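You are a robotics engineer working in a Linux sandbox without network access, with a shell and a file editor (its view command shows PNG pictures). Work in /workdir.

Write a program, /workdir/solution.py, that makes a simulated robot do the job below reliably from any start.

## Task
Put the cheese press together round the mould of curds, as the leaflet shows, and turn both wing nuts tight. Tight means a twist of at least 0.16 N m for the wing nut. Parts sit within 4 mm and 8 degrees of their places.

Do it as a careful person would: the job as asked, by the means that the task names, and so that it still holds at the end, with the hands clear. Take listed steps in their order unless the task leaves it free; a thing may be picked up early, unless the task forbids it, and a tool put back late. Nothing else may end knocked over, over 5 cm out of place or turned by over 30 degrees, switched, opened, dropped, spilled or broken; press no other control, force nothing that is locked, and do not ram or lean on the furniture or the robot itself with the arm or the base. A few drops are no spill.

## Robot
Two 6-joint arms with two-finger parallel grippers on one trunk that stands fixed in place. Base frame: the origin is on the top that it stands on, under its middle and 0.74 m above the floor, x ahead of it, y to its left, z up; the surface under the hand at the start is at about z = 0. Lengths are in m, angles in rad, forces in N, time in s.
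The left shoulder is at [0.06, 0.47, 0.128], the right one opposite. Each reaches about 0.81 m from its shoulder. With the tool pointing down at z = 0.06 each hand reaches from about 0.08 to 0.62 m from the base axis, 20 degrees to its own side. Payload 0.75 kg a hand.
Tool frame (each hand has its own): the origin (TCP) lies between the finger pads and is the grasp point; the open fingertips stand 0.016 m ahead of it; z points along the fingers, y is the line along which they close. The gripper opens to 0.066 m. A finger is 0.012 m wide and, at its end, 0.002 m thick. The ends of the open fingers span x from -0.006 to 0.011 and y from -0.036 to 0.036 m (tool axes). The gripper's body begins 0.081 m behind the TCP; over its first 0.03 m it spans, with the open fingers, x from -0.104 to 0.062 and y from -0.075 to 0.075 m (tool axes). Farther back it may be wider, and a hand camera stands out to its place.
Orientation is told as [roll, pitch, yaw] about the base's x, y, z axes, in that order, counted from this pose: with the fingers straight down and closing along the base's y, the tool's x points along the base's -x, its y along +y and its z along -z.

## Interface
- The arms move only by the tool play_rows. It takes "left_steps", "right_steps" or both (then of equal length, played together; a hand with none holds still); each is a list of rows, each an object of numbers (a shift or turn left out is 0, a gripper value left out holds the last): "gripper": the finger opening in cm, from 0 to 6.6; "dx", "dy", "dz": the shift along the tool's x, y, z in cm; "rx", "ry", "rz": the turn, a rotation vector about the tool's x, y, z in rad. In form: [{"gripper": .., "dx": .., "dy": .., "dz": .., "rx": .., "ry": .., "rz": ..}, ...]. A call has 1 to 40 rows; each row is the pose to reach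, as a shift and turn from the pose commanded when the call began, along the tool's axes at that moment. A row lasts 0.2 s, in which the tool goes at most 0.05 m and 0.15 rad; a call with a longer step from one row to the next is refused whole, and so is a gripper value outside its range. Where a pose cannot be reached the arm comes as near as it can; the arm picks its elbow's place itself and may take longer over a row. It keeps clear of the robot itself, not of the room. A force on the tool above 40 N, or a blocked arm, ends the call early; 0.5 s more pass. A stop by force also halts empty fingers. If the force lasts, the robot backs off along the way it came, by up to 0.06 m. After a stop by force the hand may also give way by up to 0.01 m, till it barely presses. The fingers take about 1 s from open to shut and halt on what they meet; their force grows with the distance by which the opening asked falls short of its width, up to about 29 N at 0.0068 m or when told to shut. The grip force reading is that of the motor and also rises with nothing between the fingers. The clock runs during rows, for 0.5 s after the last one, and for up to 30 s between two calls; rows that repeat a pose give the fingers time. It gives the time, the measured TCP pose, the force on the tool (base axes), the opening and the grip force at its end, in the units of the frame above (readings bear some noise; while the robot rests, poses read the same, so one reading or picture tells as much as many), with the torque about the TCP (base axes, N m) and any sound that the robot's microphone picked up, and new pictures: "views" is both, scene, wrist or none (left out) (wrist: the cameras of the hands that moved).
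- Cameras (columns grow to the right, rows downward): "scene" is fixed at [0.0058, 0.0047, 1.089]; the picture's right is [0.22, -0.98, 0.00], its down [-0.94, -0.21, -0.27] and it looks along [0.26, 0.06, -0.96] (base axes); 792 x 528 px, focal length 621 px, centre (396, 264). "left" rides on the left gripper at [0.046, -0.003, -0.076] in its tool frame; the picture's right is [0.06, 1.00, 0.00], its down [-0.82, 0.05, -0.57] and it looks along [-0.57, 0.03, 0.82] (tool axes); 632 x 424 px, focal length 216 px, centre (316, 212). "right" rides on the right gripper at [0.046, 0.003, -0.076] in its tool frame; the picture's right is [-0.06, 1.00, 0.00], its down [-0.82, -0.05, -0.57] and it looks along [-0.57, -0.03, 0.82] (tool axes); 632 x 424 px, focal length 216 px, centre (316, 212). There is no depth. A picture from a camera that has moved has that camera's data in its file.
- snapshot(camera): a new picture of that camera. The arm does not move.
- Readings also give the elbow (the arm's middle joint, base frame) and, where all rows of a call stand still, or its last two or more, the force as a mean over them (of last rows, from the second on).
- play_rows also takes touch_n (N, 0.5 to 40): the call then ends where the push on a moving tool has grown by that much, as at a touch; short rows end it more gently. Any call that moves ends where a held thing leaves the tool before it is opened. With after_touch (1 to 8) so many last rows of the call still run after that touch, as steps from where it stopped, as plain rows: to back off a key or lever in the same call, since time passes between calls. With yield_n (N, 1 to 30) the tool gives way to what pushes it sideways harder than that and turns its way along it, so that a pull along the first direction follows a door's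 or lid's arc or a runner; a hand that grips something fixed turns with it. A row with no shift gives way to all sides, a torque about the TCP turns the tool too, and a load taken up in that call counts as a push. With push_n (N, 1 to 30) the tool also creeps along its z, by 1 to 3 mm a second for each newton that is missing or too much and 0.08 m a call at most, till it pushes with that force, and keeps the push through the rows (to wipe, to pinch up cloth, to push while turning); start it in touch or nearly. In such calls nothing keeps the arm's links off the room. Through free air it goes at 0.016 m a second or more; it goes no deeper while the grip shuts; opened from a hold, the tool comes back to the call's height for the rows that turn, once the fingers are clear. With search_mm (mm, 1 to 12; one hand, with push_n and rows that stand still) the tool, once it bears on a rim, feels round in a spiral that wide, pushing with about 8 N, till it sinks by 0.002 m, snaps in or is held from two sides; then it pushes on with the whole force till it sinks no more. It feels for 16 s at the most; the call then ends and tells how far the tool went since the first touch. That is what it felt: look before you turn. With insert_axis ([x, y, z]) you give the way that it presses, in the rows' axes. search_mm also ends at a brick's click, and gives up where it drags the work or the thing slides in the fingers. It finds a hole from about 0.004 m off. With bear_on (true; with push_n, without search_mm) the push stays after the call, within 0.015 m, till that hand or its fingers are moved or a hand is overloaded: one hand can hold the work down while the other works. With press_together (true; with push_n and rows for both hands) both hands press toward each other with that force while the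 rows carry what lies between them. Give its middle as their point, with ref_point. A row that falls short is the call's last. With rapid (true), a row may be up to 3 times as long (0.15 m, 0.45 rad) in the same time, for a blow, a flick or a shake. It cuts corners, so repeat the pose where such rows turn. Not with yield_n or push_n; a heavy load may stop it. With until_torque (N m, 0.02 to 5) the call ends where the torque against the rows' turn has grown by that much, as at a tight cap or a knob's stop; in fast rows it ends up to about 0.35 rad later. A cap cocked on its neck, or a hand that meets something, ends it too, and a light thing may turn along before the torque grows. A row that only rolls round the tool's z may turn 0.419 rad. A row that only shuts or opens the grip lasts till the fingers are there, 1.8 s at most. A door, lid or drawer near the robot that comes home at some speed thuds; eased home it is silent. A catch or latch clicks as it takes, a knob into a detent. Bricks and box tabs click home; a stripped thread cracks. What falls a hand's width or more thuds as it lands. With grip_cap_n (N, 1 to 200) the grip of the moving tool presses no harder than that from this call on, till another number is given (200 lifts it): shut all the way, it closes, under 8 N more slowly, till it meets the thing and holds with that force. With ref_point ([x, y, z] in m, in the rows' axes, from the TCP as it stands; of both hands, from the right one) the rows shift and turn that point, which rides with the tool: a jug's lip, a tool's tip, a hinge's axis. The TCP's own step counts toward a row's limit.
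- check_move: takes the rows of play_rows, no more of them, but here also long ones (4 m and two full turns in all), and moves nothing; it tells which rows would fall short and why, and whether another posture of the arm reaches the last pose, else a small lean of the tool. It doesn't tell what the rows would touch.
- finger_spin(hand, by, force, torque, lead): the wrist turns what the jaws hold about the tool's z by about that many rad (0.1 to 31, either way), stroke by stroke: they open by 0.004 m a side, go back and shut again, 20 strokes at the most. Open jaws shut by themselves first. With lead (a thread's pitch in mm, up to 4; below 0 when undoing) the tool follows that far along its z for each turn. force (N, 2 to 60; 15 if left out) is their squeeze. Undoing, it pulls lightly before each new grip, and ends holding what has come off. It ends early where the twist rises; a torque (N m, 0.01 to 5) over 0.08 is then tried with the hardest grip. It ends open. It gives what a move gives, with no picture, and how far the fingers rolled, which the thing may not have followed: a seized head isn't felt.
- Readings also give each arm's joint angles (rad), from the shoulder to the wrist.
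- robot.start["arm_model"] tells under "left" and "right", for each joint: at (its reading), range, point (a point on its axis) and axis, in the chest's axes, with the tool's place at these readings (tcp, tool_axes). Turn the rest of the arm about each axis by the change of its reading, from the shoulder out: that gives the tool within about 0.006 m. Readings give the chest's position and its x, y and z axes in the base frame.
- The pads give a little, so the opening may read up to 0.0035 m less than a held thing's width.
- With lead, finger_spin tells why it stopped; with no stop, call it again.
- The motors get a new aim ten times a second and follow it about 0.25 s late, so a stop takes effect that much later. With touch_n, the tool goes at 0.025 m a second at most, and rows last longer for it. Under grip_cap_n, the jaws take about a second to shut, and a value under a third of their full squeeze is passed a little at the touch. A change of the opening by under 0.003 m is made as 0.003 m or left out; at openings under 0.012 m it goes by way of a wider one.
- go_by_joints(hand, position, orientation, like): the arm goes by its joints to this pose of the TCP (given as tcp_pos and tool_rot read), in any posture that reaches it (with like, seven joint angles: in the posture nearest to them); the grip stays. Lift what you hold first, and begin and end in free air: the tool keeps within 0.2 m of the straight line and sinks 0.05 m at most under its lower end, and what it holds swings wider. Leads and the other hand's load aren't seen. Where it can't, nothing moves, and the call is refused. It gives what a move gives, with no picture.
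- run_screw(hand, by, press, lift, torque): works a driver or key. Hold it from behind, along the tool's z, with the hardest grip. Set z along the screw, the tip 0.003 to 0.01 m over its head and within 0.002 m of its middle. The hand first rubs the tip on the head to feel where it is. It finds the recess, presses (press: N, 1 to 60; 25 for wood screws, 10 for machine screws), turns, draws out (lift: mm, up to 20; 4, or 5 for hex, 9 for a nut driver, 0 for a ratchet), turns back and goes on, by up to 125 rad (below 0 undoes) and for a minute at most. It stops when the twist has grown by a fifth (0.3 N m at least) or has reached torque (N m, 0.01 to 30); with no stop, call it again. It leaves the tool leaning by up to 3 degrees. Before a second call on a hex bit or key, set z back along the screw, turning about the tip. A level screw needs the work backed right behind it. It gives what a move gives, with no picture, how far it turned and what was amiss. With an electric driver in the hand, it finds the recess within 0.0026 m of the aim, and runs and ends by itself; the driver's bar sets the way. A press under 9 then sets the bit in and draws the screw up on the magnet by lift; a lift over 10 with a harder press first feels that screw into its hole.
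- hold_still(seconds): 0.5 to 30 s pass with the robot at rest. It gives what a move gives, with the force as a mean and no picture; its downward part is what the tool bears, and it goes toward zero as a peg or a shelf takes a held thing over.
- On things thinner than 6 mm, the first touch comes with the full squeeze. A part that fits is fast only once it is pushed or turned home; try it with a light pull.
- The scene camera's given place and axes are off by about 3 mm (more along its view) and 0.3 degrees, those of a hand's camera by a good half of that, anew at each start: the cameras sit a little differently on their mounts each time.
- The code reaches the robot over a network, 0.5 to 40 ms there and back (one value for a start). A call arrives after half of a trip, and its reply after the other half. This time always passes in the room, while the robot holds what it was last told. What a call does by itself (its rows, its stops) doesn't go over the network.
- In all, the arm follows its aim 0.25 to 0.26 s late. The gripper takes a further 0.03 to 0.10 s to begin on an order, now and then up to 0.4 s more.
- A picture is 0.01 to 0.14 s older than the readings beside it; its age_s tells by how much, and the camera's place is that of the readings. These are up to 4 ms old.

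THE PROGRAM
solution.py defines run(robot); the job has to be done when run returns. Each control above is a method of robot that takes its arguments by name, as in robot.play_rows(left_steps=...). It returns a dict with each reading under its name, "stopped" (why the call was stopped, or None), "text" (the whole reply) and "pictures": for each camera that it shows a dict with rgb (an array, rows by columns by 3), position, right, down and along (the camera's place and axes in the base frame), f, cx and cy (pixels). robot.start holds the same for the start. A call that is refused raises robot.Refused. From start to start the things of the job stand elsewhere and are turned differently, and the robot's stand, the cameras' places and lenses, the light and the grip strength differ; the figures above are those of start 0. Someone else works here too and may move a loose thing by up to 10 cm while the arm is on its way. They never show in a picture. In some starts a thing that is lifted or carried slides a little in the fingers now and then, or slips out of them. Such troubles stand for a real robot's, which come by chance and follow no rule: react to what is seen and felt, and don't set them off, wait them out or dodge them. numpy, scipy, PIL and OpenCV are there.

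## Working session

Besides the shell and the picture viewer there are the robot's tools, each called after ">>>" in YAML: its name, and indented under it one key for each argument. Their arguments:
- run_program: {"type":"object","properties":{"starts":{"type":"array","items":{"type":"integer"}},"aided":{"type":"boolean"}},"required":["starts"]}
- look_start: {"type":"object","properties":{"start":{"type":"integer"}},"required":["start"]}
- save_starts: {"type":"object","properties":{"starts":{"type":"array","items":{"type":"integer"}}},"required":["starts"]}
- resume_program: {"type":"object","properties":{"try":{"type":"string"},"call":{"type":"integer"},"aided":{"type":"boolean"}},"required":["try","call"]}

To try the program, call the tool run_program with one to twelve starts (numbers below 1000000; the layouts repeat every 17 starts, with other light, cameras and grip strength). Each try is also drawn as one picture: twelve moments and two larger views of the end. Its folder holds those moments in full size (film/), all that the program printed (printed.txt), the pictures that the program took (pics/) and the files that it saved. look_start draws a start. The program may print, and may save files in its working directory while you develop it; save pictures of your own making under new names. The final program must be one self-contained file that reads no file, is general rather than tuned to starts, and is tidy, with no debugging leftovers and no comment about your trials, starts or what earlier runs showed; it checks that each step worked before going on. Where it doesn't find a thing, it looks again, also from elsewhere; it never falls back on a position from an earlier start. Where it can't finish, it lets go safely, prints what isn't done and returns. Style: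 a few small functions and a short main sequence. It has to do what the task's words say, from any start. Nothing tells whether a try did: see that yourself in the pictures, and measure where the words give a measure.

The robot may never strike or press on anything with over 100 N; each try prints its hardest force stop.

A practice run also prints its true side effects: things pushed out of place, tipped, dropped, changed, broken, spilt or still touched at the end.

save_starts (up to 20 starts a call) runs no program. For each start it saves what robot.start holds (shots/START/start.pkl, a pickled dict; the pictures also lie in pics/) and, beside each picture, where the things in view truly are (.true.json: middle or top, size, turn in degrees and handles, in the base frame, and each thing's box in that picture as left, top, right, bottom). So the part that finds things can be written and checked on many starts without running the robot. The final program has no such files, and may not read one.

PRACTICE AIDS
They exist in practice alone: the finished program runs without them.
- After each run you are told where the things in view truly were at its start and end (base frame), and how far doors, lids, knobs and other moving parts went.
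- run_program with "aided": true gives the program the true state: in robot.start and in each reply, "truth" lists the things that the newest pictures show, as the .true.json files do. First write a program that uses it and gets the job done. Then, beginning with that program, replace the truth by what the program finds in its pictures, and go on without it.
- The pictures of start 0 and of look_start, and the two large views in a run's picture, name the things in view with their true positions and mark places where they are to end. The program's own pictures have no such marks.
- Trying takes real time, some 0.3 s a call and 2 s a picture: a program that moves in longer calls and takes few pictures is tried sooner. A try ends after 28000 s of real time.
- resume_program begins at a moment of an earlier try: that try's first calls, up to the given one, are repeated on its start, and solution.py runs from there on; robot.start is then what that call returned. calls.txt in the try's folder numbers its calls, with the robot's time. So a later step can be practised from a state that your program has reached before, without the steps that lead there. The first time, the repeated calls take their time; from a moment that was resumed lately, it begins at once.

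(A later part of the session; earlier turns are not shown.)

```bash
cd /workdir && cat src/c_sight.py
```

```text
# ---------------------------------------------------------------- pictures

def sample(image, pixels):
    pixels = pixels.astype(np.float32)
    return cv2.remap(image, pixels[..., 0], pixels[..., 1], cv2.INTER_LINEAR, borderMode=cv2.BORDER_REPLICATE)


def camera_pose(picture):
    axes = np.array([picture["right"], picture["down"], picture["along"]], float).T
    return pose(picture["position"], turn(cv2.Rodrigues(axes)[0]))


class Camera:
    """The lens of a picture at pose T, and the things in front of it, posed relative to it."""

    def __init__(self, picture, T, front=()):
        self.T, self.front = T, [(shape, inv(T) @ P) for shape, P in front]
        self.f, self.centre = picture["f"], np.array([picture["cx"], picture["cy"]]) - 0.5
        self.size = np.array(np.shape(picture["rgb"])[1::-1])

    def project(self, points):
        local = apply(inv(self.T), points)
        depth = local[..., 2]
        return self.centre + self.f * local[..., :2] / np.maximum(depth, 1e-4)[..., None], depth

    def rays(self, pixels):
        """Directions through pixels, scaled to a depth of one."""
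        flat = (np.asarray(pixels) - self.centre) / self.f
        return np.concatenate([flat, np.ones_like(flat[..., :1])], -1) @ self.T[:3, :3].T

    def shows(self, pixels, border=4):
        return ((pixels > border) & (pixels < self.size - 1 - border)).all(-1)

    def cast(self, pixels, things):
        """The depth and colour of the first solid that each pixel's ray meets."""
        rays = self.rays(pixels)
        depth, colour = np.full(len(rays), np.inf), np.full(len(rays), "table", object)
        for shape, T in things:
            eye, local = apply(inv(T), self.T[:3, 3]), rays @ T[:3, :3]
            for solid in shape:
                if solid.flat:
                    continue
                slope = local @ solid.planes[:, :3].T + 1e-12
                t = -(solid.planes[:, :3] @ eye + solid.planes[:, 3]) / slope
                enter, leave = np.where(slope < 0, t, 0).max(1), np.where(slope > 0, t, 9).min(1)
                hit = (enter < leave) & (enter < depth)
                depth[hit], colour[hit] = enter[hit], solid.colour
        return depth, colour


class View(Camera):
    """A picture with its colours taken relative to the table's."""

    def __init__(self, picture, T=None, front=(), table=None):
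        super().__init__(picture, camera_pose(picture) if T is None else T, front)
        self.image = np.asarray(picture["rgb"], np.float32)
        smooth = cv2.GaussianBlur(self.image, (0, 0), 0.7)
        red, green, blue = cv2.split(np.log(smooth + 8))
        a, b, self.light = red - green, blue - green, smooth.max(2)
        if table is None:
            greenish = (a < -0.12) & (abs(b + 0.2) < 0.25) & (abs(self.light - 150) < 85)
            table = np.median(a[greenish]), np.median(b[greenish])
        self.table, self.a, self.b = table, a - table[0], b - table[1]
        self.maps = {}

    def likeness(self, colour):
        """For each pixel, from 0 to 1, how well it matches a colour."""
        if colour not in self.maps:
            if colour is None:
                like = 0 * self.light
            elif colour == "black":
                like = np.clip((70 - self.light) / 25, 0, 1)
            else:
                a, b, wide_a, wide_b = COLOURS[colour]
                like = np.exp(-0.5 * (((self.a - a) / wide_a) ** 2 + ((self.b - b) / wide_b) ** 2) ** 2)
                like *= np.clip((self.light - 18) / 20, 0, 1)
            self.maps[colour] = like.astype(np.float32)
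        return self.maps[colour]


class Outline:
    """The visible outline of a shape in a view: points on the shape, pixels, normals, colours."""

    def __init__(self, view, shape, T, others=(), spacing=3.0):
        pieces = [self.trace(view, solid, T, spacing) for solid in shape]
        pieces = [piece for piece in pieces if piece] or [(np.zeros((0, 3)), np.zeros((0, 2)), [], [])]
        points, normals, colours, flats = (np.concatenate(column) for column in zip(*pieces))
        pixels, depth = view.project(apply(T, points))
        seen = view.shows(pixels)
        behind, beyond = view.cast(pixels + normals, [(shape, T)])
        seen &= (behind > depth - 2.5 * MM) & ((beyond != colours) | (behind > depth + 4 * MM) | (flats != 0))
        others = [(hider, view.T @ P) for hider, P in view.front] + list(others)
        for offset in (-2, 3):
            seen &= view.cast(pixels + offset * normals, others)[0] > depth - 3 * MM
        self.points, self.pixels = points[seen], pixels[seen]
        self.colours = colours[seen]
        self.normals = normals[seen] * np.where(flats[seen] == HOLE, -1, 1)[:, None]

    @staticmethod
    def trace(view, solid, T, spacing):
        pixels, depth = view.project(apply(T, solid.corners))
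        if depth.min() < 0.012:
            return None
        order = cv2.convexHull(pixels.astype(np.float32), returnPoints=False).ravel()
        order = np.r_[order, order[0]]
        sides = np.diff(pixels[order], axis=0)
        lengths = norm(sides, axis=1) + 1e-9
        n = int(np.clip(lengths.sum() / spacing, 6, 160))
        at = np.interp((np.arange(n) + 0.5) / n * lengths.sum(), np.r_[0, lengths.cumsum()], np.arange(len(order)))
        k, share = at.astype(int), at % 1
        a, b = order[k], order[k + 1]
        share = (share * depth[a] / (share * depth[a] + (1 - share) * depth[b]))[:, None]
        normals = sides[k][:, ::-1] * [1, -1] / lengths[k, None]
        points = solid.corners[a] * (1 - share) + solid.corners[b] * share
        return points, normals, np.full(n, solid.colour, object), np.full(n, solid.flat)

    def along(self, view, pixels):
        """How well pixels (one row for each outline point) match that point's colour."""
        like = np.zeros(pixels.shape[:2], np.float32)
        for colour in set(self.colours):
            rows = self.colours == colour
            like[rows] = sample(view.likeness(colour), pixels[rows])
        return like

    def scan(self, view, reach):
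        """Steps along each normal, the picture's slope there and, at its peaks, how much each looks like the edge."""
        steps = np.arange(-reach - 2.5, reach + 2.6, 0.5)
        line = self.pixels[:, None] + steps[:, None] * self.normals[:, None]
        side = self.normals[:, None, ::-1] * [1, -1]
        profile = sum(sample(view.image, line + k * side) for k in (-1, 0, 1)) / 3
        slope = norm(gaussian_filter1d(profile, 1.2, axis=1, order=1), axis=2)
        like = self.along(view, line)
        inside, outside = np.roll(like, 4, 1), np.roll(like, -4, 1)
        trust = np.clip(slope / 6, 0, 1) * np.clip(0.2 + 0.2 * inside + inside - outside, 0.02, 1)
        trust[self.colours == None] *= 2
        peak = (slope >= np.roll(slope, 1, 1)) & (slope > np.roll(slope, -1, 1)) & (abs(steps) <= reach)
        return steps, slope, peak * trust

    def edges(self, view, reach):
        """How far along each normal the picture's edge lies, and how much to trust it."""
        steps, slope, trust = self.scan(view, reach)
        best = (trust * slope ** 0.5 * np.exp(-0.5 * (steps / reach) ** 2)).argmax(1).clip(1, len(steps) - 2)
        rows = np.arange(len(best))
        before, at, after = (slope[rows, best + k] for k in (-1, 0, 1))
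        fine = np.clip(0.5 * (before - after) / np.minimum(before - 2 * at + after, -1e-6), -1, 1)
        return steps[best] + fine / 2, trust[rows, best]

    def linearise(self, view, T):
        """How far the outline has shifted along its normals, and how that changes with the shape's and the camera's pose."""
        points = apply(T, self.points)
        pixels, depth = view.project(points)
        flat = (pixels - view.centre) / view.f
        pull = np.c_[self.normals, -(self.normals * flat).sum(1)] * (view.f / depth)[:, None] @ view.T[:3, :3].T
        slopes = np.c_[pull, np.cross(points - T[:3, 3], pull), -pull, np.cross(pull, points - view.T[:3, 3])]
        return ((pixels - self.pixels) * self.normals).sum(1), slopes


class Fit:
    """A shape at a pose that may be off by spread (three shifts, three turns).

    Once refined, count is how many points of its outline were in view, support the share of them
    that lay on edges, and information what the pictures alone say about the pose.
    """

    def __init__(self, shape, T, spread):
        self.shape, self.T, self.spread = shape, T, spread
        self.count, self.support, self.information = 0, 0.0, np.zeros((6, 6))


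def refine(views, fits, others=(), reaches=(2.5, 2, 1.5), shake=(1e-6,) * 6):
    """Moves the fits, and the cameras within shake, till all outlines lie on the pictures' edges."""
    items = [*fits, *views]
    guesses = [item.T for item in items]
    prior = np.diag(1 / np.concatenate([fit.spread for fit in fits] + [shake] * len(views)) ** 2)
    slot = dict(zip(items, np.arange(len(prior)).reshape(-1, 6)))
    for reach in reaches:
        outlines = [(fit, view, Outline(view, fit.shape, fit.T, [*others, *((f.shape, f.T) for f in fits if f is not fit)]))
                    for fit in fits for view in views]
        outlines = [(fit, view, line, *line.edges(view, reach)) for fit, view, line in outlines if len(line.points) > 3]
        for _ in range(4):
            information, pull, hits = 0 * prior, np.zeros(len(prior)), {fit: [] for fit in fits}
            for fit, view, line, offsets, trust in outlines:
                shift, slopes = line.linearise(view, fit.T)
                miss, both = offsets - shift, np.r_[slot[fit], slot[view]]
                weight = trust / (1 + (miss / max(0.5, reach / 4)) ** 2) / 0.4 ** 2
                information[np.ix_(both, both)] += slopes.T @ (slopes * weight[:, None])
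                pull[both] += slopes.T @ (weight * miss)
                hits[fit] += list((abs(miss) < 1) * np.clip(trust / 0.35, 0, 1))
            pull += prior @ np.concatenate([change(item.T, guess) for item, guess in zip(items, guesses)])
            for item, step in zip(items, np.linalg.solve(information + prior, pull).reshape(-1, 6)):
                item.T = moved(item.T, step[:3], step[3:])
    for fit in fits:
        fit.count, fit.support = len(hits[fit]), sum(hits[fit]) / max(len(hits[fit]), 6)
        fit.information = information[np.ix_(slot[fit], slot[fit])]
    return fits[0]


def best_shift(view, shape, T, reach, others=()):
    """The shift in the picture, up to reach pixels, that lays the outline best on its colours."""
    outline = Outline(view, shape, T, others, spacing=5)
    if len(outline.points) < 6:
        return np.zeros(2)
    steps = np.linspace(-reach, reach, 2 * min(int(reach), 22) + 1)
    shifts = np.array(list(itertools.product(steps, steps)))
    band = 1.5 + steps[1] - steps[0]
    inside, outside = (outline.along(view, (outline.pixels + k * outline.normals)[:, None] + shifts)
                       for k in (-band, band))
    return shifts[((inside - outside).mean(0) - 0.03 * (norm(shifts, axis=1) / reach) ** 2).argmax()]


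def search(views, fit, others=(), reach=9):
    """Moves a fit to where, among many poses within its spread, most of its outline meets edges."""
    lines = [(view, Outline(view, fit.shape, fit.T, others)) for view in views]
    lines = [(view, line) for view, line in lines if len(line.points) > 3]
    if not lines:
        return
    peaks = np.vstack([line.scan(view, reach)[2] for view, line in lines]) ** 0.5
    slopes = np.vstack([line.linearise(view, fit.T)[1][:, :6] for view, line in lines]) * fit.spread
    steps, rows = np.arange(peaks.shape[1]), np.arange(len(peaks))
    random, best = np.random.default_rng(0), np.zeros((1, 6))
    for blur in (4, 2.8, 2, 1.6, 1.3, 1, 0.8, 0.7, 0.6):
        worth = (peaks[:, None] * np.exp(-0.5 * ((steps[:, None] - steps) / 2 / min(blur, 1.6)) ** 2).astype(np.float32)).max(2)
        scatter = np.linalg.cholesky(inv(np.eye(6) + 3 * slopes.T @ slopes / len(rows) / blur ** 2))
        tried = np.vstack([best, best[random.integers(len(best), size=1200)] + random.normal(size=(1200, 6)) @ scatter.T])
        at = np.clip(np.rint(2 * tried @ slopes.T + steps.mean()), 0, steps[-1]).astype(int)
        best = tried[np.argsort(0.002 * (tried ** 2).sum(1) - worth[rows, at].mean(1))[:int(40 * blur)]]
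    fit.T = moved(fit.T, *np.split(best[0] * fit.spread, 2))


def locate(view, shape, T, spread, reach, others=(), slide=False):
    """Fits a shape whose place in the picture may be off by up to reach pixels; with slide it keeps its height."""
    while reach > 8:
        pixel, depth = view.project(T[:3, 3])
        eye, ray = view.T[:3, 3], view.rays(pixel + best_shift(view, shape, T, reach, others))
        T = pose(eye + ray * ((T[2, 3] - eye[2]) / ray[2] if slide else depth), T[:3, :3])
        reach /= 4
    fit = Fit(shape, T, spread)
    search([view], fit, others)
    return refine([view], [fit], others)
```

```bash
cd /workdir && cat src/d_arm.py src/e_room.py
```

```text
# ---------------------------------------------------------------- the arms

UPPER_ARM, FOREARM, HAND = np.array([0.0596, 0.3]), 0.3, 0.1997
JOINT_RANGE = np.array([[-3.0, -1.75, 0.5, -2.6, 0.2, -3.0], [3.0, 1.19, 3.0, 2.6, 2.12, 3.0]])
OPEN = 0.066
PARKED = (0, 0.22, 0.28, 0, 0, 0)
# What calibration finds for an arm, and how far each is expected to lie from its usual value:
# joint offsets, sag of three joints, shift and tilt of the arm's foot, shift and turn of the camera.
USUAL = np.zeros(20)
UNUSUAL = np.r_[0.025, 0.01, 0.01, 0.05, 0.025, 0.05, [0.001] * 3, [2.5 * MM] * 3, [0.005] * 2, [0.8 * MM] * 3, [0.003] * 3]


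def read_turn(angles):
    roll, pitch, yaw = angles
    return turn(Z * yaw) @ turn(Y * pitch) @ turn(X * roll) @ DOWN


def turn_angles(R):
    R = R @ DOWN
    return [float(a) for a in (np.arctan2(R[2, 1], R[2, 2]), -np.arcsin(R[2, 0]), np.arctan2(R[1, 0], R[0, 0]))]


class Arm:
    """One arm: its kinematics as calibrated, its camera, and moves that allow for joint friction."""

    def __init__(self, robot, side):
        self.robot, self.side = robot, side
        self.sign = 1 if side == "left" else -1
        self.senses = np.array([-self.sign, 1, 1, -self.sign, 1, -self.sign])
        start = robot.start
        self.shoulder = np.array(start["arm_model"][side]["point"][1]) + Z * start["chest position"][2]
        self.lens = start["pictures"][side]
        self.table = View(self.lens).table
        self.other, self.held, self.grasp, self.free_lag = None, None, None, 0.0
        self.take(start)
        self.aim = self.q.copy()
        self.camera = inv(self.forward(self.q)) @ camera_pose(self.lens)
        self.tune(USUAL)

    def tune(self, values):
        self.offset, self.sag, shift, tilt, camera = np.split(values, [6, 9, 12, 14])
        self.foot = pose(self.shoulder + shift, turn([*tilt, 0])) @ pose(-self.shoulder)
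        self.mount = moved(self.camera, camera[:3], camera[3:])

    # kinematics

    def forward(self, q):
        R = turn(Z * q[0])
        elbow = self.shoulder + R @ turn(Y * q[1]) @ [UPPER_ARM[0], 0, UPPER_ARM[1]]
        R = R @ turn(Y * (q[1] + q[2]))
        wrist = elbow + FOREARM * R[:, 2]
        R = R @ turn(Z * q[3]) @ turn(Y * q[4]) @ turn(Z * q[5])
        return pose(wrist + HAND * R[:, 2], R)

    def slopes(self, q):
        T = self.forward(q)
        return np.array([change(T, self.forward(q + step)) for step in 1e-5 * np.eye(6)]).T / 1e-5

    def inverse(self, T):
        """The elbow-up joint angles for a pose; beyond its reach the elbow comes out straight."""
        wrist = T[:3, 3] - HAND * T[:3, 2] - self.shoulder
        upper, kink = norm(UPPER_ARM), np.arctan2(*UPPER_ARM)
        bend = np.arccos(np.clip((wrist @ wrist - upper ** 2 - FOREARM ** 2) / (2 * upper * FOREARM), -1, 1))
        rise = np.arctan2(norm(wrist[:2]), wrist[2]) - np.arctan2(FOREARM * np.sin(bend), upper + FOREARM * np.cos(bend))
        R = turn(-Y * (rise + bend)) @ turn(-Z * bearing(wrist)) @ T[:3, :3]
        return np.array([bearing(wrist), rise - kink, bend + kink, np.arctan2(R[1, 2], R[0, 2]),
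                         np.arccos(np.clip(R[2, 2], -1, 1)), np.arctan2(R[2, 1], -R[2, 0])])

    def weights(self, q):
        """The torque that weight puts on the shoulder, the elbow and the wrist."""
        upper = UPPER_ARM @ [np.cos(q[1]), np.sin(q[1])]
        fore, hand = FOREARM * np.sin(q[1] + q[2]), HAND * np.sin(q[1] + q[2] + q[4])
        return 9.81 * np.cumsum([0.34 * hand, 1.32 * fore, 2.1 * upper])[::-1]

    def error(self, q):
        """How far the true joint angles lie from the readings: fixed offsets and sag under weight."""
        return self.offset + np.insert(self.sag * self.weights(q), [0, 2, 3], 0)

    def trail(self, q):
        """How far each joint comes to rest from its aim on average, and how far friction adds to that."""
        shoulder, elbow, wrist = self.weights(q)
        return (np.array([0, 2.5 * shoulder, 2.7 * elbow, 0, 4 * wrist, 0]) * 1e-3,
                np.array([4, 2 + 1.8 * abs(shoulder), 3 + 2.6 * abs(elbow), 2.5, 2.5, 4]) * 1e-3)

    def solve(self, T):
        """The readings at which the hand truly has pose T."""
        true = self.inverse(inv(self.foot) @ T)
        return true - self.error(true - self.error(true))

    def strain(self, T):
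        """How awkward a pose is for this arm: small where it is easy, infinite where it is out of reach."""
        q = self.solve(T)
        room = np.minimum(q - JOINT_RANGE[0], JOINT_RANGE[1] - q)
        return np.inf if room.min() < 0 else float((0.12 / (room + 0.1)).sum() + 0.03 * q[5] ** 2)

    def reaches(self, T):
        return self.strain(T) < np.inf

    def body(self, T, gap):
        """Points on the forearm, the hand and what it holds."""
        finger = FINGER_SKIN + Y * gap / 2
        points = [HAND_SKIN, finger, finger * [1, -1, 1]]
        if self.held:
            points.append(apply(self.grasp, self.held.skin))
        q, wrist = self.inverse(T), T[:3, 3] - HAND * T[:3, 2]
        back = turn(Z * q[0]) @ turn(Y * (q[1] + q[2])) @ -Z
        return np.vstack([apply(T, np.vstack(points)), wrist - 0.045 * Z + np.outer(np.arange(0, FOREARM, 0.02), back)])

    def hand_at(self, q):
        return self.foot @ self.forward(q + self.error(q))

    @property
    def hand(self):
        return self.hand_at(self.q)

    def stance(self, T):
        """A hand pose as bearing, distance and height from the arm's foot, heading, bank and tilt."""
        out = T[:3, 3] - self.shoulder
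        R = turn(-Z * bearing(out)) @ T[:3, :3] @ DOWN
        return np.array([bearing(out), norm(out[:2]), T[2, 3], np.arctan2(-R[0, 1], R[1, 1]),
                         np.arcsin(np.clip(R[2, 1], -1, 1)), np.arctan2(R[2, 0], R[2, 2])])

    def posed(self, stance):
        towards, distance, height, heading, bank, tilt = stance
        position = [*self.shoulder[:2] + distance * turn(Z * towards)[:2, 0], height]
        return pose(position, turn(Z * (towards + heading)) @ turn(X * bank) @ turn(-Y * tilt) @ DOWN)

    def sweep(self, A, B):
        """The poses after A up to B, along an arc round the arm's foot."""
        a, b = self.stance(A), self.stance(B)
        n = int(np.ceil(max(norm((b - a)[:3] * [max(a[1], b[1]), 1, 1]) / 0.03, abs(b - a)[[0, 3, 4, 5]].sum() / 0.11, 1)))
        return [self.posed(a + (b - a) * k / n) for k in range(1, n + 1)]

    # readings and pictures

    def take(self, reply):
        """Takes in the readings; the joint angles are sharpened by the pose, which has other noise."""
        side = self.side
        T = pose(reply[side + "_tcp_pos"], read_turn(reply[side + "_tool_rot"]))
        q = np.delete(reply[side + "_joint angles"], 2) * self.senses
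        weight = 1 / np.repeat([0.15 * MM, 1.2e-3, 0.5e-3], [3, 3, 6])
        slopes = np.vstack([self.slopes(q), np.eye(6)]) * weight[:, None]
        self.q = q + np.linalg.lstsq(slopes, np.r_[change(self.forward(q), T), [0] * 6] * weight)[0]
        self.gap = reply[side + "_finger_gap"]
        self.force, self.torque = np.array(reply[side + "_ft_force"]), np.array(reply[side + "_torque"])

    def fingers(self, hand):
        return [(shape, hand @ pose(Y * side * self.gap / 2)) for side, shape in FINGERS.items()]

    def picture(self):
        return self.robot.snapshot(camera=self.side)["pictures"][self.side]

    def hiders(self, hand):
        """What of the robot stands in the camera's way: these fingers and the other hand."""
        return [*self.fingers(hand), *self.other.fingers(self.other.hand), (HAND_SHAPE, self.other.hand)]

    def look(self):
        return View(self.picture(), self.hand @ self.mount, self.hiders(self.hand), self.table)

    # calibration

    def find_mount(self, pictures):
        """Corrects the camera's place on the hand by where the open fingertips show."""
        tips = [finger(side, 15, OPEN / MM) for side in (1, -1)]
        spread = [3 * MM] * 3 + [0.2 * DEG] * 3
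        fits = [refine([View(p, self.camera, table=self.table)], [Fit(tips, np.eye(4), spread)], reaches=(12, 8, 4, 2.5, 2))
                for p in pictures]
        shift = np.median([change(np.eye(4), fit.T) for fit in fits], axis=0)
        self.camera = inv(moved(np.eye(4), shift[:3], shift[3:])) @ self.camera
        self.tune(USUAL)

    # moves

    def reset(self, T):
        """Goes to T through free air by the joints, which makes the robot's aim known."""
        aim = self.solve(T)
        goal = self.forward(aim)
        self.take(self.robot.go_by_joints(hand=self.side, position=goal[:3, 3].tolist(),
                                          orientation=turn_angles(goal[:3, :3])))
        self.aim = aim

    def play(self, aims, gap=None, **options):
        """Plays rows through the given joint aims."""
        for first in range(0, len(aims), 40):
            back, rows = inv(self.forward(self.aim)), []
            for aim in aims[first:first + 40]:
                step = back @ self.forward(aim)
                values = np.r_[step[:3, 3] * 100, turn_vector(step[:3, :3])].tolist()
                rows.append(dict(zip(("dx", "dy", "dz", "rx", "ry", "rz"), values)))
                if gap is not None:
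                    rows[-1]["gripper"] = float(gap * 100)
            reply = self.robot.play_rows(**{self.side + "_steps": rows}, **options)
            self.take(reply)
            self.aim = aim
            if reply["stopped"]:
                self.aim = self.q.copy()
                raise Setback("the %s arm was %s" % (self.side, reply["stopped"]))

    def follow(self, poses, gap=None):
        """Moves the hand through true poses, aiming each joint ahead by as much as it trails."""
        last, aims = self.q, []
        sag, friction = self.trail(last)
        lag = np.clip((self.aim + sag - last) / friction, -1, 1)
        for T in poses:
            q = self.solve(T)
            sag, friction = self.trail(q)
            lag = np.clip(lag + (q - last) / 0.003, -1, 1)
            aims.append(q - sag + lag * friction)
            last = q
        self.play(aims, gap)
        self.free_lag = self.lag

    def go(self, T, step=0.02):
        self.follow(between(self.hand, T, step))

    @property
    def lag(self):
        """How far the hand stays above its aim.  Beyond free_lag it bears on something, with about 0.5 N a mm."""
        return (self.forward(self.q) - self.forward(self.aim))[2, 3]

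    def nudge(self, *shifts, spin=(0, 0, 0)):
        """Moves the aim through these shifts from where it is, whatever the hand has made of it."""
        T = self.forward(self.aim)
        self.play([self.inverse(moved(T, shift, spin)) for shift in shifts])

    def miss(self, T, point):
        """How far a point that rides with the hand lies from where it would be at T, and the turn left."""
        return apply(T, point) - apply(self.hand, point), change(self.hand, T)[3:]

    def correct(self, T, point, gain=(0.8, 0.8, 0.8), extra=(0, 0, 0)):
        shift, spin = self.miss(T, point)
        spin = spin * (0.7 if norm(spin) > 0.5 * DEG else 0)
        self.nudge(shift * gain + extra - np.cross(spin, self.hand[:3, :3] @ point), spin=spin)

    def settle(self, T, within, point=(0, 0, 0), tries=8):
        """Corrects the aim till a point of the hand lies that near to its place at T (twice that in height)."""
        for _ in range(tries):
            shift, spin = self.miss(T, point)
            if norm(shift * [1, 1, 0.5]) < within and norm(spin) < 0.5 * DEG + 8 * within:
                return
            self.correct(T, point)

    def sink(self, T, point, step, give=5 * MM, gain=0.7):
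        """Lowers a point of the hand to its place at T, in line, unless it bears on something; tells the rest."""
        left = -self.miss(T, point)[0][2]
        while left > 0.4 * MM and self.lag < self.free_lag + give:
            down, before = min(step, max(left, 1 * MM)), left
            self.correct(T, point, (gain, gain, 0), -Z * down)
            left = -self.miss(T, point)[0][2]
            if before - left > 0.7 * down:
                self.free_lag = max(self.free_lag, self.lag)
            say("   sink", self.miss(T, point)[0] * 1e3, "lag %.1f free %.1f" % (self.lag * 1e3, self.free_lag * 1e3), self.force, level=2)
        return left

    def set_gap(self, gap):
        self.play([self.aim], gap)
        self.play([self.aim] * 2)


# ---------------------------------------------------------------- the table and what stands on it

class Part:
    """One part of the press.  Once it is fitted, seat is its pose on the base."""

    def __init__(self, kind, T):
        self.kind, self.T, self.seat = kind, T, None
        self.shape = SHAPES[kind]
        self.skin = skin(self.shape, 0.012)


def outlines(shape, T):
    """Each solid as an upright prism with a rounded rectangle under it: place, turn, half sides, radius, top."""
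    for solid in shape:
        if not solid.flat:
            corners = apply(T, solid.corners).astype(np.float32)
            (x, y), (a, b), angle = cv2.minAreaRect(corners[:, :2].copy())
            centre, radius = cv2.minEnclosingCircle(corners[:, :2].copy())
            round_one = np.pi * radius ** 2 < a * b
            yield (*((*centre, 0, 0, 0, radius) if round_one else (x, y, angle * DEG, a / 2, b / 2, 0)), corners[:, 2].max())


class Obstacles:
    """Things to keep clear of, among them the table and an arm that stands still."""

    def __init__(self, things, table=True, arm=None):
        self.table, self.arm = table, arm and KDTree(arm.body(arm.hand, arm.gap))
        self.prisms = np.array([prism for shape, T in things for prism in outlines(shape, T)], np.float32)

    def distance(self, points):
        low, high = points.min(0), points.max(0)
        x, y, _, a, b, radius, top = self.prisms.T
        span = np.hypot(a, b) + radius + 0.04
        near = (x + span > low[0]) & (x - span < high[0]) & (y + span > low[1]) & (y - span < high[1]) & (top + 0.04 > low[2])
        x, y, angle, a, b, radius, top = self.prisms[near].T
        px, py, pz = points.astype(np.float32).T[..., None]
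        cos, sin = np.cos(angle), np.sin(angle)
        u, v = abs((px - x) * cos + (py - y) * sin) - a, abs((py - y) * cos - (px - x) * sin) - b
        aside = np.hypot(u.clip(0), v.clip(0)) - radius
        to_arm = self.arm.query(points[::4], distance_upper_bound=0.08)[0].min() - 0.035 if self.arm else 1
        return min(np.maximum(aside, pz - top).min(initial=0.04), to_arm, low[2] if self.table else 1)


class Room:
    """The arms, the parts and the fixed things, and ways for the arms between them."""

    def __init__(self, robot):
        self.robot, self.arms = robot, [Arm(robot, side) for side in ("left", "right")]
        self.arms[1].other, self.arms[0].other = self.arms
        self.parts, self.base = [], None
        self.fixed = [(CAMERA_POST, np.eye(4))] + [(ARM_FOOT, pose([*arm.shoulder[:2], 0])) for arm in self.arms]
        self.random = np.random.default_rng(0)

    def things(self, *skip):
        """The parts as shapes and poses, a held one where it is now."""
        for arm in self.arms:
            if arm.held:
                arm.held.T = arm.hand @ arm.grasp
        return [(part.shape, part.T) for part in self.parts if part not in skip]

    def obstacles(self, arm):
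        return Obstacles(self.fixed + self.things(arm.held), arm=arm.other)

    def fitted(self):
        return [part for part in self.parts if part.seat is not None]

    def move_base(self, T):
        for part in self.fitted():
            part.T = T @ part.seat

    def route(self, arm, A, B, gap, tries=150):
        """Poses from A to B that keep the arm and its load clear of everything, or None."""
        obstacles = self.obstacles(arm)
        ends = [(T, 0.7 * obstacles.distance(arm.body(T, gap)) - 2 * MM) for T in (A, B)]

        def clear(T):
            needed = min(margin, *(room + 0.2 * norm(T[:3, 3] - end[:3, 3]) for end, room in ends))
            return obstacles.distance(arm.body(T, gap)) >= needed

        for margin, count in ((0.025, 20), (0.015, tries)):
            for stops in itertools.islice(self.detours(arm, arm.stance(A), arm.stance(B)), count):
                legs = [arm.sweep(P, Q) for P, Q in zip([A] + stops, stops + [B])]
                poses = [T for leg in legs for T in leg + leg[-1:]]
                if (all(map(clear, poses[::-3])) and all(map(arm.reaches, poses)) and all(map(clear, poses))
                        and abs(np.diff([arm.solve(T) for T in [A] + poses], axis=0)).max() < 0.4):
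                    return poses
        return None

    def detours(self, arm, a, b):
        """Stops to try on the way between two stances: none, then ever higher ones, then any."""
        def raised(stance, height, scatter):
            stance = stance + scatter * self.random.normal(size=6) * [0.2, 0.07, 0, 0.7, 0, 0 if arm.held else 0.3]
            stance[1:3] = max(stance[1], 0.2), max(stance[2], height)
            while stance[1] > 0.3 and not arm.reaches(arm.posed(stance)):
                stance[1] -= 0.02
            return arm.posed(stance)

        yield []
        for height in np.arange(0.08, 0.36, 0.04):
            yield [raised(a, height, 0), raised(b, height, 0)]
        while True:
            height = self.random.uniform(0.1, 0.34)
            yield [raised(stance, height, self.random.integers(2)) for stance in (a, a, b, b)][self.random.integers(2):]

    def travel(self, arm, T, gap=None):
        poses = self.route(arm, arm.hand, T, max(arm.gap, gap or 0), 400)
        if poses is None:
            raise Setback("there is no clear way for the %s arm" % arm.side)
        arm.follow(poses, gap)

    def park(self, arm):
        if norm(arm.hand[:3, 3] - arm.posed(PARKED)[:3, 3]) > 0.03:
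            self.travel(arm, arm.posed(PARKED), OPEN)
```

```bash
cd /workdir && cat src/f_calibrate.py src/g_survey.py src/h_handle.py
```

```text
# ---------------------------------------------------------------- calibration

class Calibration:
    """Finds how both arms differ from their readings, and where the base stands, from views of it."""

    def __init__(self, arms, base):
        self.arms, self.first, self.views = arms, base, []
        self.spread = np.r_[5 * MM, 5 * MM, 2 * DEG, UNUSUAL, UNUSUAL]
        self.values = np.zeros(len(self.spread))

    def add(self, arm, view, fit):
        floor = np.diag(np.repeat([0.25 * MM, 0.12 * DEG], 3) ** 2)
        weight = np.linalg.cholesky(inv(inv(fit.information + np.eye(6)) + floor)).T
        self.views.append((arm, arm.q, view.T, fit.T, weight))
        fitted = least_squares(self.misses, self.values, max_nfev=8)
        self.values = fitted.x
        return self.adopt(self.values)

    def adopt(self, values):
        base, *tunings = np.split(values * self.spread, [3, 3 + len(USUAL)])
        for arm, tuning in zip(self.arms, tunings):
            arm.tune(USUAL + tuning)
        return moved(self.first, [*base[:2], 0], Z * base[2])

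    def misses(self, values):
        base, misses = self.adopt(values), [values]
        for arm, q, camera, seen, weight in self.views:
            miss = weight @ change(seen, camera @ inv(arm.hand_at(q) @ arm.mount) @ base)
            misses.append(miss / (1 + miss @ miss / 60) ** 0.25)
        return np.concatenate(misses)


def base_views(room, arm):
    """Endless, widely differing hand poses from which the arm's camera sees the whole base."""
    obstacles, middle = room.obstacles(arm), room.base.T[:3, 3]
        for _ in range(3000):
            stance = arm.stance(pose(middle + room.random.uniform([-0.22, -0.05, 0.2], [0.1, 0.27, 0.3]) * [1, arm.sign, 1]))
            stance[3:] = (0, 1.3, 0, -1.3)[n % 4] + room.random.uniform(-0.6, 0.6), *room.random.uniform([-0.3, -0.1], [0.3, 0.8])
            T = arm.posed(stance)
            x, y, depth = apply(inv(T @ arm.mount), middle + 0.05 * Z)
            if (abs(x) < 0.5 * depth and -0.65 * depth < y < -0.15 * depth and arm.strain(T) < 1.6
                    and obstacles.distance(arm.body(T, OPEN)) >= 0.039):
                yield T
                break


def calibrate(room):
    """Learns both arms' errors by looking at the base from all round."""
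    calibration = Calibration(room.arms, room.base.T)
    for arm in room.arms:
        good = 0
        for T in itertools.islice(base_views(room, arm), 24):
            room.travel(arm, T)
            view, spread, others = arm.look(), [0.02] * 3 + [0.1] * 3, room.things(room.base)
            fit = locate(view, BASE, room.base.T, spread, 40 if good < 3 else 12, others)
            fit = locate(view, BASE, fit.T, spread, 0, others)
            if fit.support > 0.62 and fit.count > 120:
                room.move_base(calibration.add(arm, view, fit))
                good += 1
            if good == 10:
                break
        if good < 5:
            raise Setback("the %s arm could not be calibrated" % arm.side)
        room.park(arm)


# ---------------------------------------------------------------- finding the parts

# Each part's main colour, the height at which it shows, and the size of its patch (mm).
LOOKS = {
    "base": ("wood", 30, 140), "tray": ("tin", 5, 120), "dish": ("blue", 15, 110), "mould": ("white", 60, 100),
    "follower": ("wood", 12, 90), "block": ("dark wood", 30, 48), "bar": ("wood", 20, 36), "gauge": ("dark wood", 12, 46),
    "spring": ("red", 22, 19), "collar": ("brass", 8, 24), "nut": ("steel", 10, 26),
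}
TABLE = np.moveaxis(np.mgrid[-0.12:0.66:0.003, -0.6:0.6:0.003, 0:1][..., 0], 0, -1)
NUT_LYING = pose([0, 0.011, 0.008], turn(X * np.pi / 2))
FOUND = 0.3


def from_above(view, colour, height):
    """How well each spot of a grid over the table, at that height, matches a colour."""
    pixels, depth = view.project(TABLE + height * Z)
    return sample(view.likeness(colour), pixels) * view.shows(pixels) * (depth > 0.05) * (depth < 0.0025 * view.f)


def spots(view, kind, count=8):
    """The places where a patch of the part's colour and size stands out most from the table."""
    colour, height, size = LOOKS[kind]
    like, table = (from_above(view, name, height * MM).astype(np.float32) for name in (colour, "table"))
    inner, outer = (cv2.GaussianBlur(like, (0, 0), size / 3 * share) for share in (0.3, 0.9))
    patch = (inner - 0.8 * outer) * cv2.GaussianBlur(table, (0, 0), size / 3 + 5)
    peaks = np.argwhere((patch == cv2.dilate(patch, np.ones((9, 9)))) & (patch > 0.01))
    return [TABLE[i, j] for i, j in sorted(peaks, key=lambda ij: -patch[tuple(ij)])[:count]]


def standing_out(view, shape, T, colour, others):
    """How well a shape's picture has that colour, and how much of what surrounds it is table."""
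    inside = np.zeros(view.size[::-1], np.uint8)
    for solid in shape:
        pixels, depth = view.project(apply(T, solid.corners))
        if depth.min() > 0.02 and solid.corners[:, 2].min() < 0.03:
            cv2.fillConvexPoly(inside, cv2.convexHull(np.rint(pixels * 8).astype(np.int32)), 1, shift=3)
    width = int(np.clip(0.006 * view.f / view.project(T[:3, 3])[1], 2, 12))
    near, far = (cv2.dilate(inside, cv2.getStructuringElement(cv2.MORPH_ELLIPSE, (k * width + 1,) * 2)) for k in (2, 4))
    rows, columns = np.nonzero(far > near)
    if inside.sum() < 12 or len(rows) < 12:
        return 0.0, 0.0
    free = np.isinf(view.cast(np.c_[columns, rows], others)[0]) * (1 - view.likeness("black")[rows, columns])
    table = (view.likeness("table")[rows, columns] * free).sum() / max(free.sum(), 0.6 * len(rows))
    return view.likeness(colour)[inside > 0].mean(), table


def sightings(view, kind, others):
    """Where a view shows a part of this kind lying on the table, as (score, pose), the best first."""
    shape, colour, found = SHAPES[kind] + HOLDER * (kind == "gauge"), LOOKS[kind][0], []
    rest = {"nut": NUT_LYING, "gauge": pose([0, 0.037, 0])}.get(kind, np.eye(4))
    yaws = np.arange(0, {"base": 180, "bar": 180, "gauge": 360, "nut": 360}.get(kind, 1), 15) * DEG
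    for spot in spots(view, kind):
        guesses = [upright(spot, yaw) @ rest for yaw in yaws]
        guesses.sort(key=lambda T: -np.prod(standing_out(view, shape, T, colour, ())))
        for T in guesses[:1 + 3 * (kind == "nut")]:
            reach = min(80, max(shape[0].corners.max() * 0.7, 0.01) * view.f / view.project(spot)[1])
            fit = locate(view, shape, T, ON_TABLE, reach, others, slide=True)
            found.append((fit.support, *standing_out(view, shape, fit.T, colour, others), fit.count, fit.T))
    return found


ON_TABLE = np.array([5 * MM, 5 * MM, 0.5 * MM, 0.1 * DEG, 0.1 * DEG, 8 * DEG])

# ---------------------------------------------------------------- picking up and putting down

# How each part may be gripped: the jaws' direction on it (degrees), the place (x, y), how low the
# fingertips go, how much of the fingers bears on it, its width there and the opening beforehand (mm).
GRIPS = {
    "tray": [(0, 0, side * 61.2, 3.5, 9, 3, 24, -side * 4.5) for side in (1, -1)],
    "dish": [(0, 0, side * 54.3, 12.5, 9.5, 3.5, 24) for side in (1, -1)],
    "mould": [(0, 0, side * 50.2, 56, 14, 3, 24) for side in (1, -1)],
    "follower": [(0, 0, 0, 14, 15, 26, 48)],
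    "block": [(0, 0, 0, 15, 18, 48, 66)],
    "bar": [(0, x, 0, 5, 15, 36, 48) for x in (0, -25, 25)],
    "gauge": [(0, 0, 0, 52, 16, 8, 30), (90, 0, 0, 52, 16, 24, 44)],
    "spring": [(0, 0, 0, 14, 16, 19, 36)],
    "collar": [(0, 0, 0, 1, 7, 25, 42)],
}
TILTS = np.array([0, 12, 22, 32, 42, 55, -15, -30]) * DEG
HOVER = 0.035


class Grip:
    """A way to hold a part: the hand's pose on it, the part's width there and the opening beforehand."""

    def __init__(self, tilt, direction, x, y, low, depth, width, opening, bank=0):
        height = low + depth / 2 * np.cos(tilt) + 4.9 * abs(np.sin(tilt))
        R = turn(X * bank * DEG) @ turn(-Y * tilt) @ DOWN
        on_part = upright([0, 0, 0], direction * DEG) @ pose(np.array([x, y, height]) * MM, R)
        self.T = on_part @ pose(np.array([-PAD_X, 0, depth / 2 - 16]) * MM)
        self.cost = 1.2 * tilt ** 2 + 0.5 * (tilt < 0) + abs(x) / 40
        self.width, self.opening = width * MM, opening * MM


def turns(kind):
    """The turns about its own axis that leave a part looking the same."""
    step = 180 if kind in ("bar", "gauge", "nut") else 15
    return [upright([0, 0, 0], angle * DEG) for angle in range(0, 360, step)]


def best_hold(arm, obstacles, kind, T, grip, rise):
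    """The cost and the hand pose of the best way to hold a part at pose T and to lift it by rise."""
    hands = [T @ twist @ grip.T for twist in turns(kind)]
    options = sorted(((max(arm.strain(hand), arm.strain(moved(hand, Z * rise))), n) for n, hand in enumerate(hands)))
    best = (np.inf, None)
    for strain, n in options:
        if strain >= best[0]:
            break
        bodies = [arm.body(moved(hands[n], Z * rise * share), grip.opening) for share in (0, 0.5, 1)]
        bulk = [body[:len(HAND_SKIN)] for body in bodies]
        room = min(*map(obstacles.distance, bulk), bulk[0][:, 2].min())
        cost = strain + 0.01 / max(room, 1e-6)
        if room > 0.005 and cost < best[0] and min(map(obstacles.distance, bodies)) > 0.0015:
            best = (cost, hands[n])
    return best


def plans(room, part, goal, rise):
    """Ways to carry a part to its goal, the best first: cost, arm, grip, hand poses at both ends."""
    nest = [p for p in room.parts if (part.kind, p.kind) in (("dish", "tray"), ("follower", "mould"))]
    obstacles, found = Obstacles(room.fixed + room.things(part, *nest), table=False), []
    for arm, tilt, numbers in itertools.product(room.arms, TILTS, GRIPS[part.kind]):
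        grip = Grip(tilt, *numbers)
        picking, start = best_hold(arm, obstacles, part.kind, part.T, grip, HOVER)
        if picking < np.inf:
            putting, end = best_hold(arm, obstacles, part.kind, goal, grip, rise)
            if putting < np.inf:
                found.append((picking + 1.5 * putting + grip.cost, arm, grip, start, end))
    return sorted(found, key=lambda plan: plan[0])


STANDING = np.array([4 * MM, 4 * MM, 1 * MM, 0.25 * DEG, 0.25 * DEG, 5 * DEG])
IN_HAND = np.array([2 * MM] * 3 + [3 * DEG] * 3)


def is_round(part):
    return len(turns(part.kind)) > 2


def adopted(part, seen):
    """A part's pose as seen; a round part keeps the turn about its axis that it had."""
    if not is_round(part):
        return seen
    return moved(part.T, seen[:3, 3] - part.T[:3, 3], np.cross(part.T[:3, 2], seen[:3, 2]))


def pick(room, arm, part, grip, hand):
    """Takes a part off the table with the given grip, from about this hand pose."""
    on_part = inv(part.T) @ hand
    room.travel(arm, moved(hand, Z * HOVER), grip.opening)
    view = arm.look()
    fit = locate(view, part.shape, part.T, STANDING, 20, room.things(part))
    note("pick", arm, view, part, fit)
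    if fit.support < 0.5:
        raise Setback("the %s is not where it was" % part.kind)
    part.T = levelled(adopted(part, fit.T), fit.T[2, 3])
    hand = part.T @ on_part
    arm.go(moved(hand, Z * 0.014))
    arm.settle(moved(hand, Z * 0.012), 1.5 * MM)
    arm.sink(hand, (0, 0, 0), 3 * MM, give=8 * MM)
    arm.settle(hand, 0.8 * MM, tries=3)
    say("at grasp", mm(change(arm.hand, hand)))
    arm.held, arm.grasp = part, inv(arm.hand) @ part.T
    arm.grasp[1, 3] = inv(on_part)[1, 3]
    arm.set_gap(0.0)
    say("gap", arm.gap, grip.width)
    arm.go(moved(arm.hand, Z * HOVER), 0.01)
    say("lifted, gap", arm.gap, "force", arm.force)
    if arm.gap < grip.width / 2:
        raise Setback("the %s is not in the fingers" % part.kind)


def lookout(room, arm, part, avoid=None):
    """Moves an arm to where its camera shows well a part on or over the press, from another side than avoid."""
    obstacles, options = room.obstacles(arm), []
    point = apply(part.T, part.skin.mean(0)) - 0.01 * Z
    for _ in range(3000):
        side, rise, dip, roll, distance = room.random.uniform([-np.pi, 0.15, 0.2, -0.4, 0.19], [np.pi, 0.95, 0.62, 0.4, 0.32])
        R = turn(Z * side) @ turn(Y * (np.pi / 2 + rise)) @ turn(Z * (roll - np.pi / 2))
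        camera = pose(point - distance * R[:, 2], R @ turn(-X * dip))
        T = camera @ inv(arm.mount)
        apart = 1 if avoid is None else abs(np.sin(side - bearing(point - avoid)))
        if apart > 0.6 and arm.strain(T) < 2.2 and obstacles.distance(arm.body(T, OPEN)) >= 0.03:
            camera = Camera(arm.lens, camera, arm.hiders(T))
            counts = [len(Outline(camera, p.shape, p.T, room.things(p)).points) for p in (part, room.base)]
            options.append((counts[0] * np.sqrt(counts[1] * apart), T))
            if len(options) == 24:
                break
    for _, T in sorted(options, key=lambda option: -option[0])[:6]:
        poses = room.route(arm, arm.hand, T, OPEN, 40)
        if poses:
            arm.follow(poses, OPEN)
            return True
    return False


SHAKE = np.repeat([3 * MM, 0.6 * DEG], 3)
ROUGH = np.repeat([5 * MM, 1.7 * DEG], 3)
SEATED = np.array([1.5 * MM, 1.5 * MM, 0.5 * MM, 0.3 * DEG, 0.3 * DEG, 0.3 * DEG])
CARRIED = np.array([4 * MM, 4 * MM, 2.5 * MM, 1.5 * DEG, 1.5 * DEG, 1.5 * DEG])


def measure(room, arm, part, own, views):
    """Finds where a part is on or over the base, from the arm's own view and the other arm's views."""
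    base, parts = room.base, [p for p in room.fitted() if p is not part] + [part]
    for view in list(views):
        fit = locate(view, BASE, base.T, ROUGH, 12, room.things(base))
        view.T = base.T @ inv(fit.T) @ view.T
        say("   base in view", mm(change(base.T, fit.T)), "%.2f/%d" % (fit.support, fit.count), level=2)
        if fit.support < 0.6 or fit.count < 100:
            views.remove(view)
    if not views:
        raise Setback("the base does not show where it should be")
    near = adopted(part, locate(own, part.shape, part.T, IN_HAND, 12, room.things(part)).T)
    fits = [Fit(p.shape, p.T, SEATED * (1e-3 if p is base else 1)) for p in parts[:-1]] + [Fit(part.shape, near, CARRIED)]
    for p, fit in zip(parts[1:], fits[1:]):
        search(views, fit, room.things(p))
    own.T = moved(own.T, change(near, fits[-1].T)[:3])
    refine(views + [own], fits, room.things(*parts), shake=SHAKE)
    note_all(room, views + [own], parts, fits)
    if fits[-1].support < 0.35:
        raise Setback("the %s does not show where it should be" % part.kind)
    point, error = fits[-1].T[:3, 3], arm.hand @ arm.mount @ inv(own.T)
    to_arm = upright(apply(error, point), bearing(error[:, 0])) @ pose(-point)
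    say("   to arm", mm(change(fits[-1].T, to_arm @ fits[-1].T)), level=2)
    for p, fit in zip(parts, fits):
        p.T = to_arm @ adopted(p, fit.T)
    for p in room.fitted():
        p.seat = inv(base.T) @ p.T
    if arm.held:
        arm.grasp = inv(arm.hand) @ part.T
    return inv(base.T) @ part.T


def watch(room, arm, part, sides=1):
    """Measures a part with the arm's own camera and with the other's, from one or two sides."""
    views = [arm.other.look()]
    if sides > 1 and lookout(room, arm.other, part, views[0].T[:3, 3]):
        views.append(arm.other.look())
    return measure(room, arm, part, arm.look(), views)


def lined_up(room, arm, planned, place, height):
    """The hand pose near the planned one that holds the part over its place on the base, at that height."""
    T = inv(room.base.T) @ planned @ arm.grasp
    yaw = bearing(T[:, 0]) - (0 if is_round(arm.held) else wrap(bearing(T[:, 0]), np.pi))
    return room.base.T @ upright([*place, height], yaw) @ inv(arm.grasp)


def enter(arm, T):
    """Lowers the held part to hand pose T; where it bears on a rim, it feels round for the opening."""
    point = arm.grasp[:3, 3]
    left = arm.sink(T, point, 1.5 * MM)
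    for radius, angle in itertools.product((1.2 * MM, 2.4 * MM), np.arange(7) * 60 * DEG):
        if left < 1.5 * MM:
            break
        aside = moved(T, radius * turn(Z * angle)[:, 0])
        for _ in range(3):
            arm.correct(aside, point, (1, 1, 0), Z * np.clip(arm.lag - arm.free_lag - 5 * MM, -1.5 * MM, 1.5 * MM))
            shift = arm.miss(aside, point)[0]
            left = -shift[2]
            say("   feel %.1f %.0f" % (radius * 1e3, angle / DEG), shift * 1e3, arm.force, level=2)
            if left < 1.5 * MM or norm(shift[:2]) < 0.5 * MM:
                break
    return left < 1.5 * MM


def insert(room, arm, planned, guide, offset, seat, entry):
    """Lowers the held part onto its seat; entry is the height at which it begins to be guided."""
    part = arm.held

    def at(height, place=None):
        return lined_up(room, arm, planned, apply(guide.seat, offset)[:2] if place is None else place, height)

    room.travel(arm, at(entry + 0.035))
    lookout(room, arm.other, part)
    watch(room, arm, part)
    report(room, arm)
    for attempt in range(3):
        arm.go(at(entry + 0.018))
        arm.sink(at(entry + 0.007), arm.grasp[:3, 3], 3 * MM)
        height = np.clip(watch(room, arm, part, sides=2)[2, 3] - 0.001, entry + 0.002, entry + 0.004)
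        report(room, arm)
        arm.settle(at(height), 0.4 * MM, arm.grasp[:3, 3])
        say("settled", arm.miss(at(height), arm.grasp[:3, 3])[0] * 1e3)
        if enter(arm, at(entry - 0.004)):
            break
        watch(room, arm, part)
        report(room, arm)
        arm.go(at(entry + 0.025))
    else:
        raise Setback("the %s does not go in" % part.kind)
    inside = apply(inv(room.base.T) @ arm.hand, arm.grasp[:3, 3])
    say("entered", inside * 1e3)
    arm.sink(at(seat - 0.008, inside[:2]), arm.grasp[:3, 3], 4 * MM, gain=0.3)
    rest = watch(room, arm, part)
    report(room, arm)
    part.seat = rest
    arm.nudge(Z * 0.004)
    arm.held = None
    arm.set_gap(min(OPEN, arm.gap + 0.014))
    arm.go(moved(arm.hand, Z * 0.04), 0.01)
    watch(room, arm, part)
    report(room, arm, part)
```

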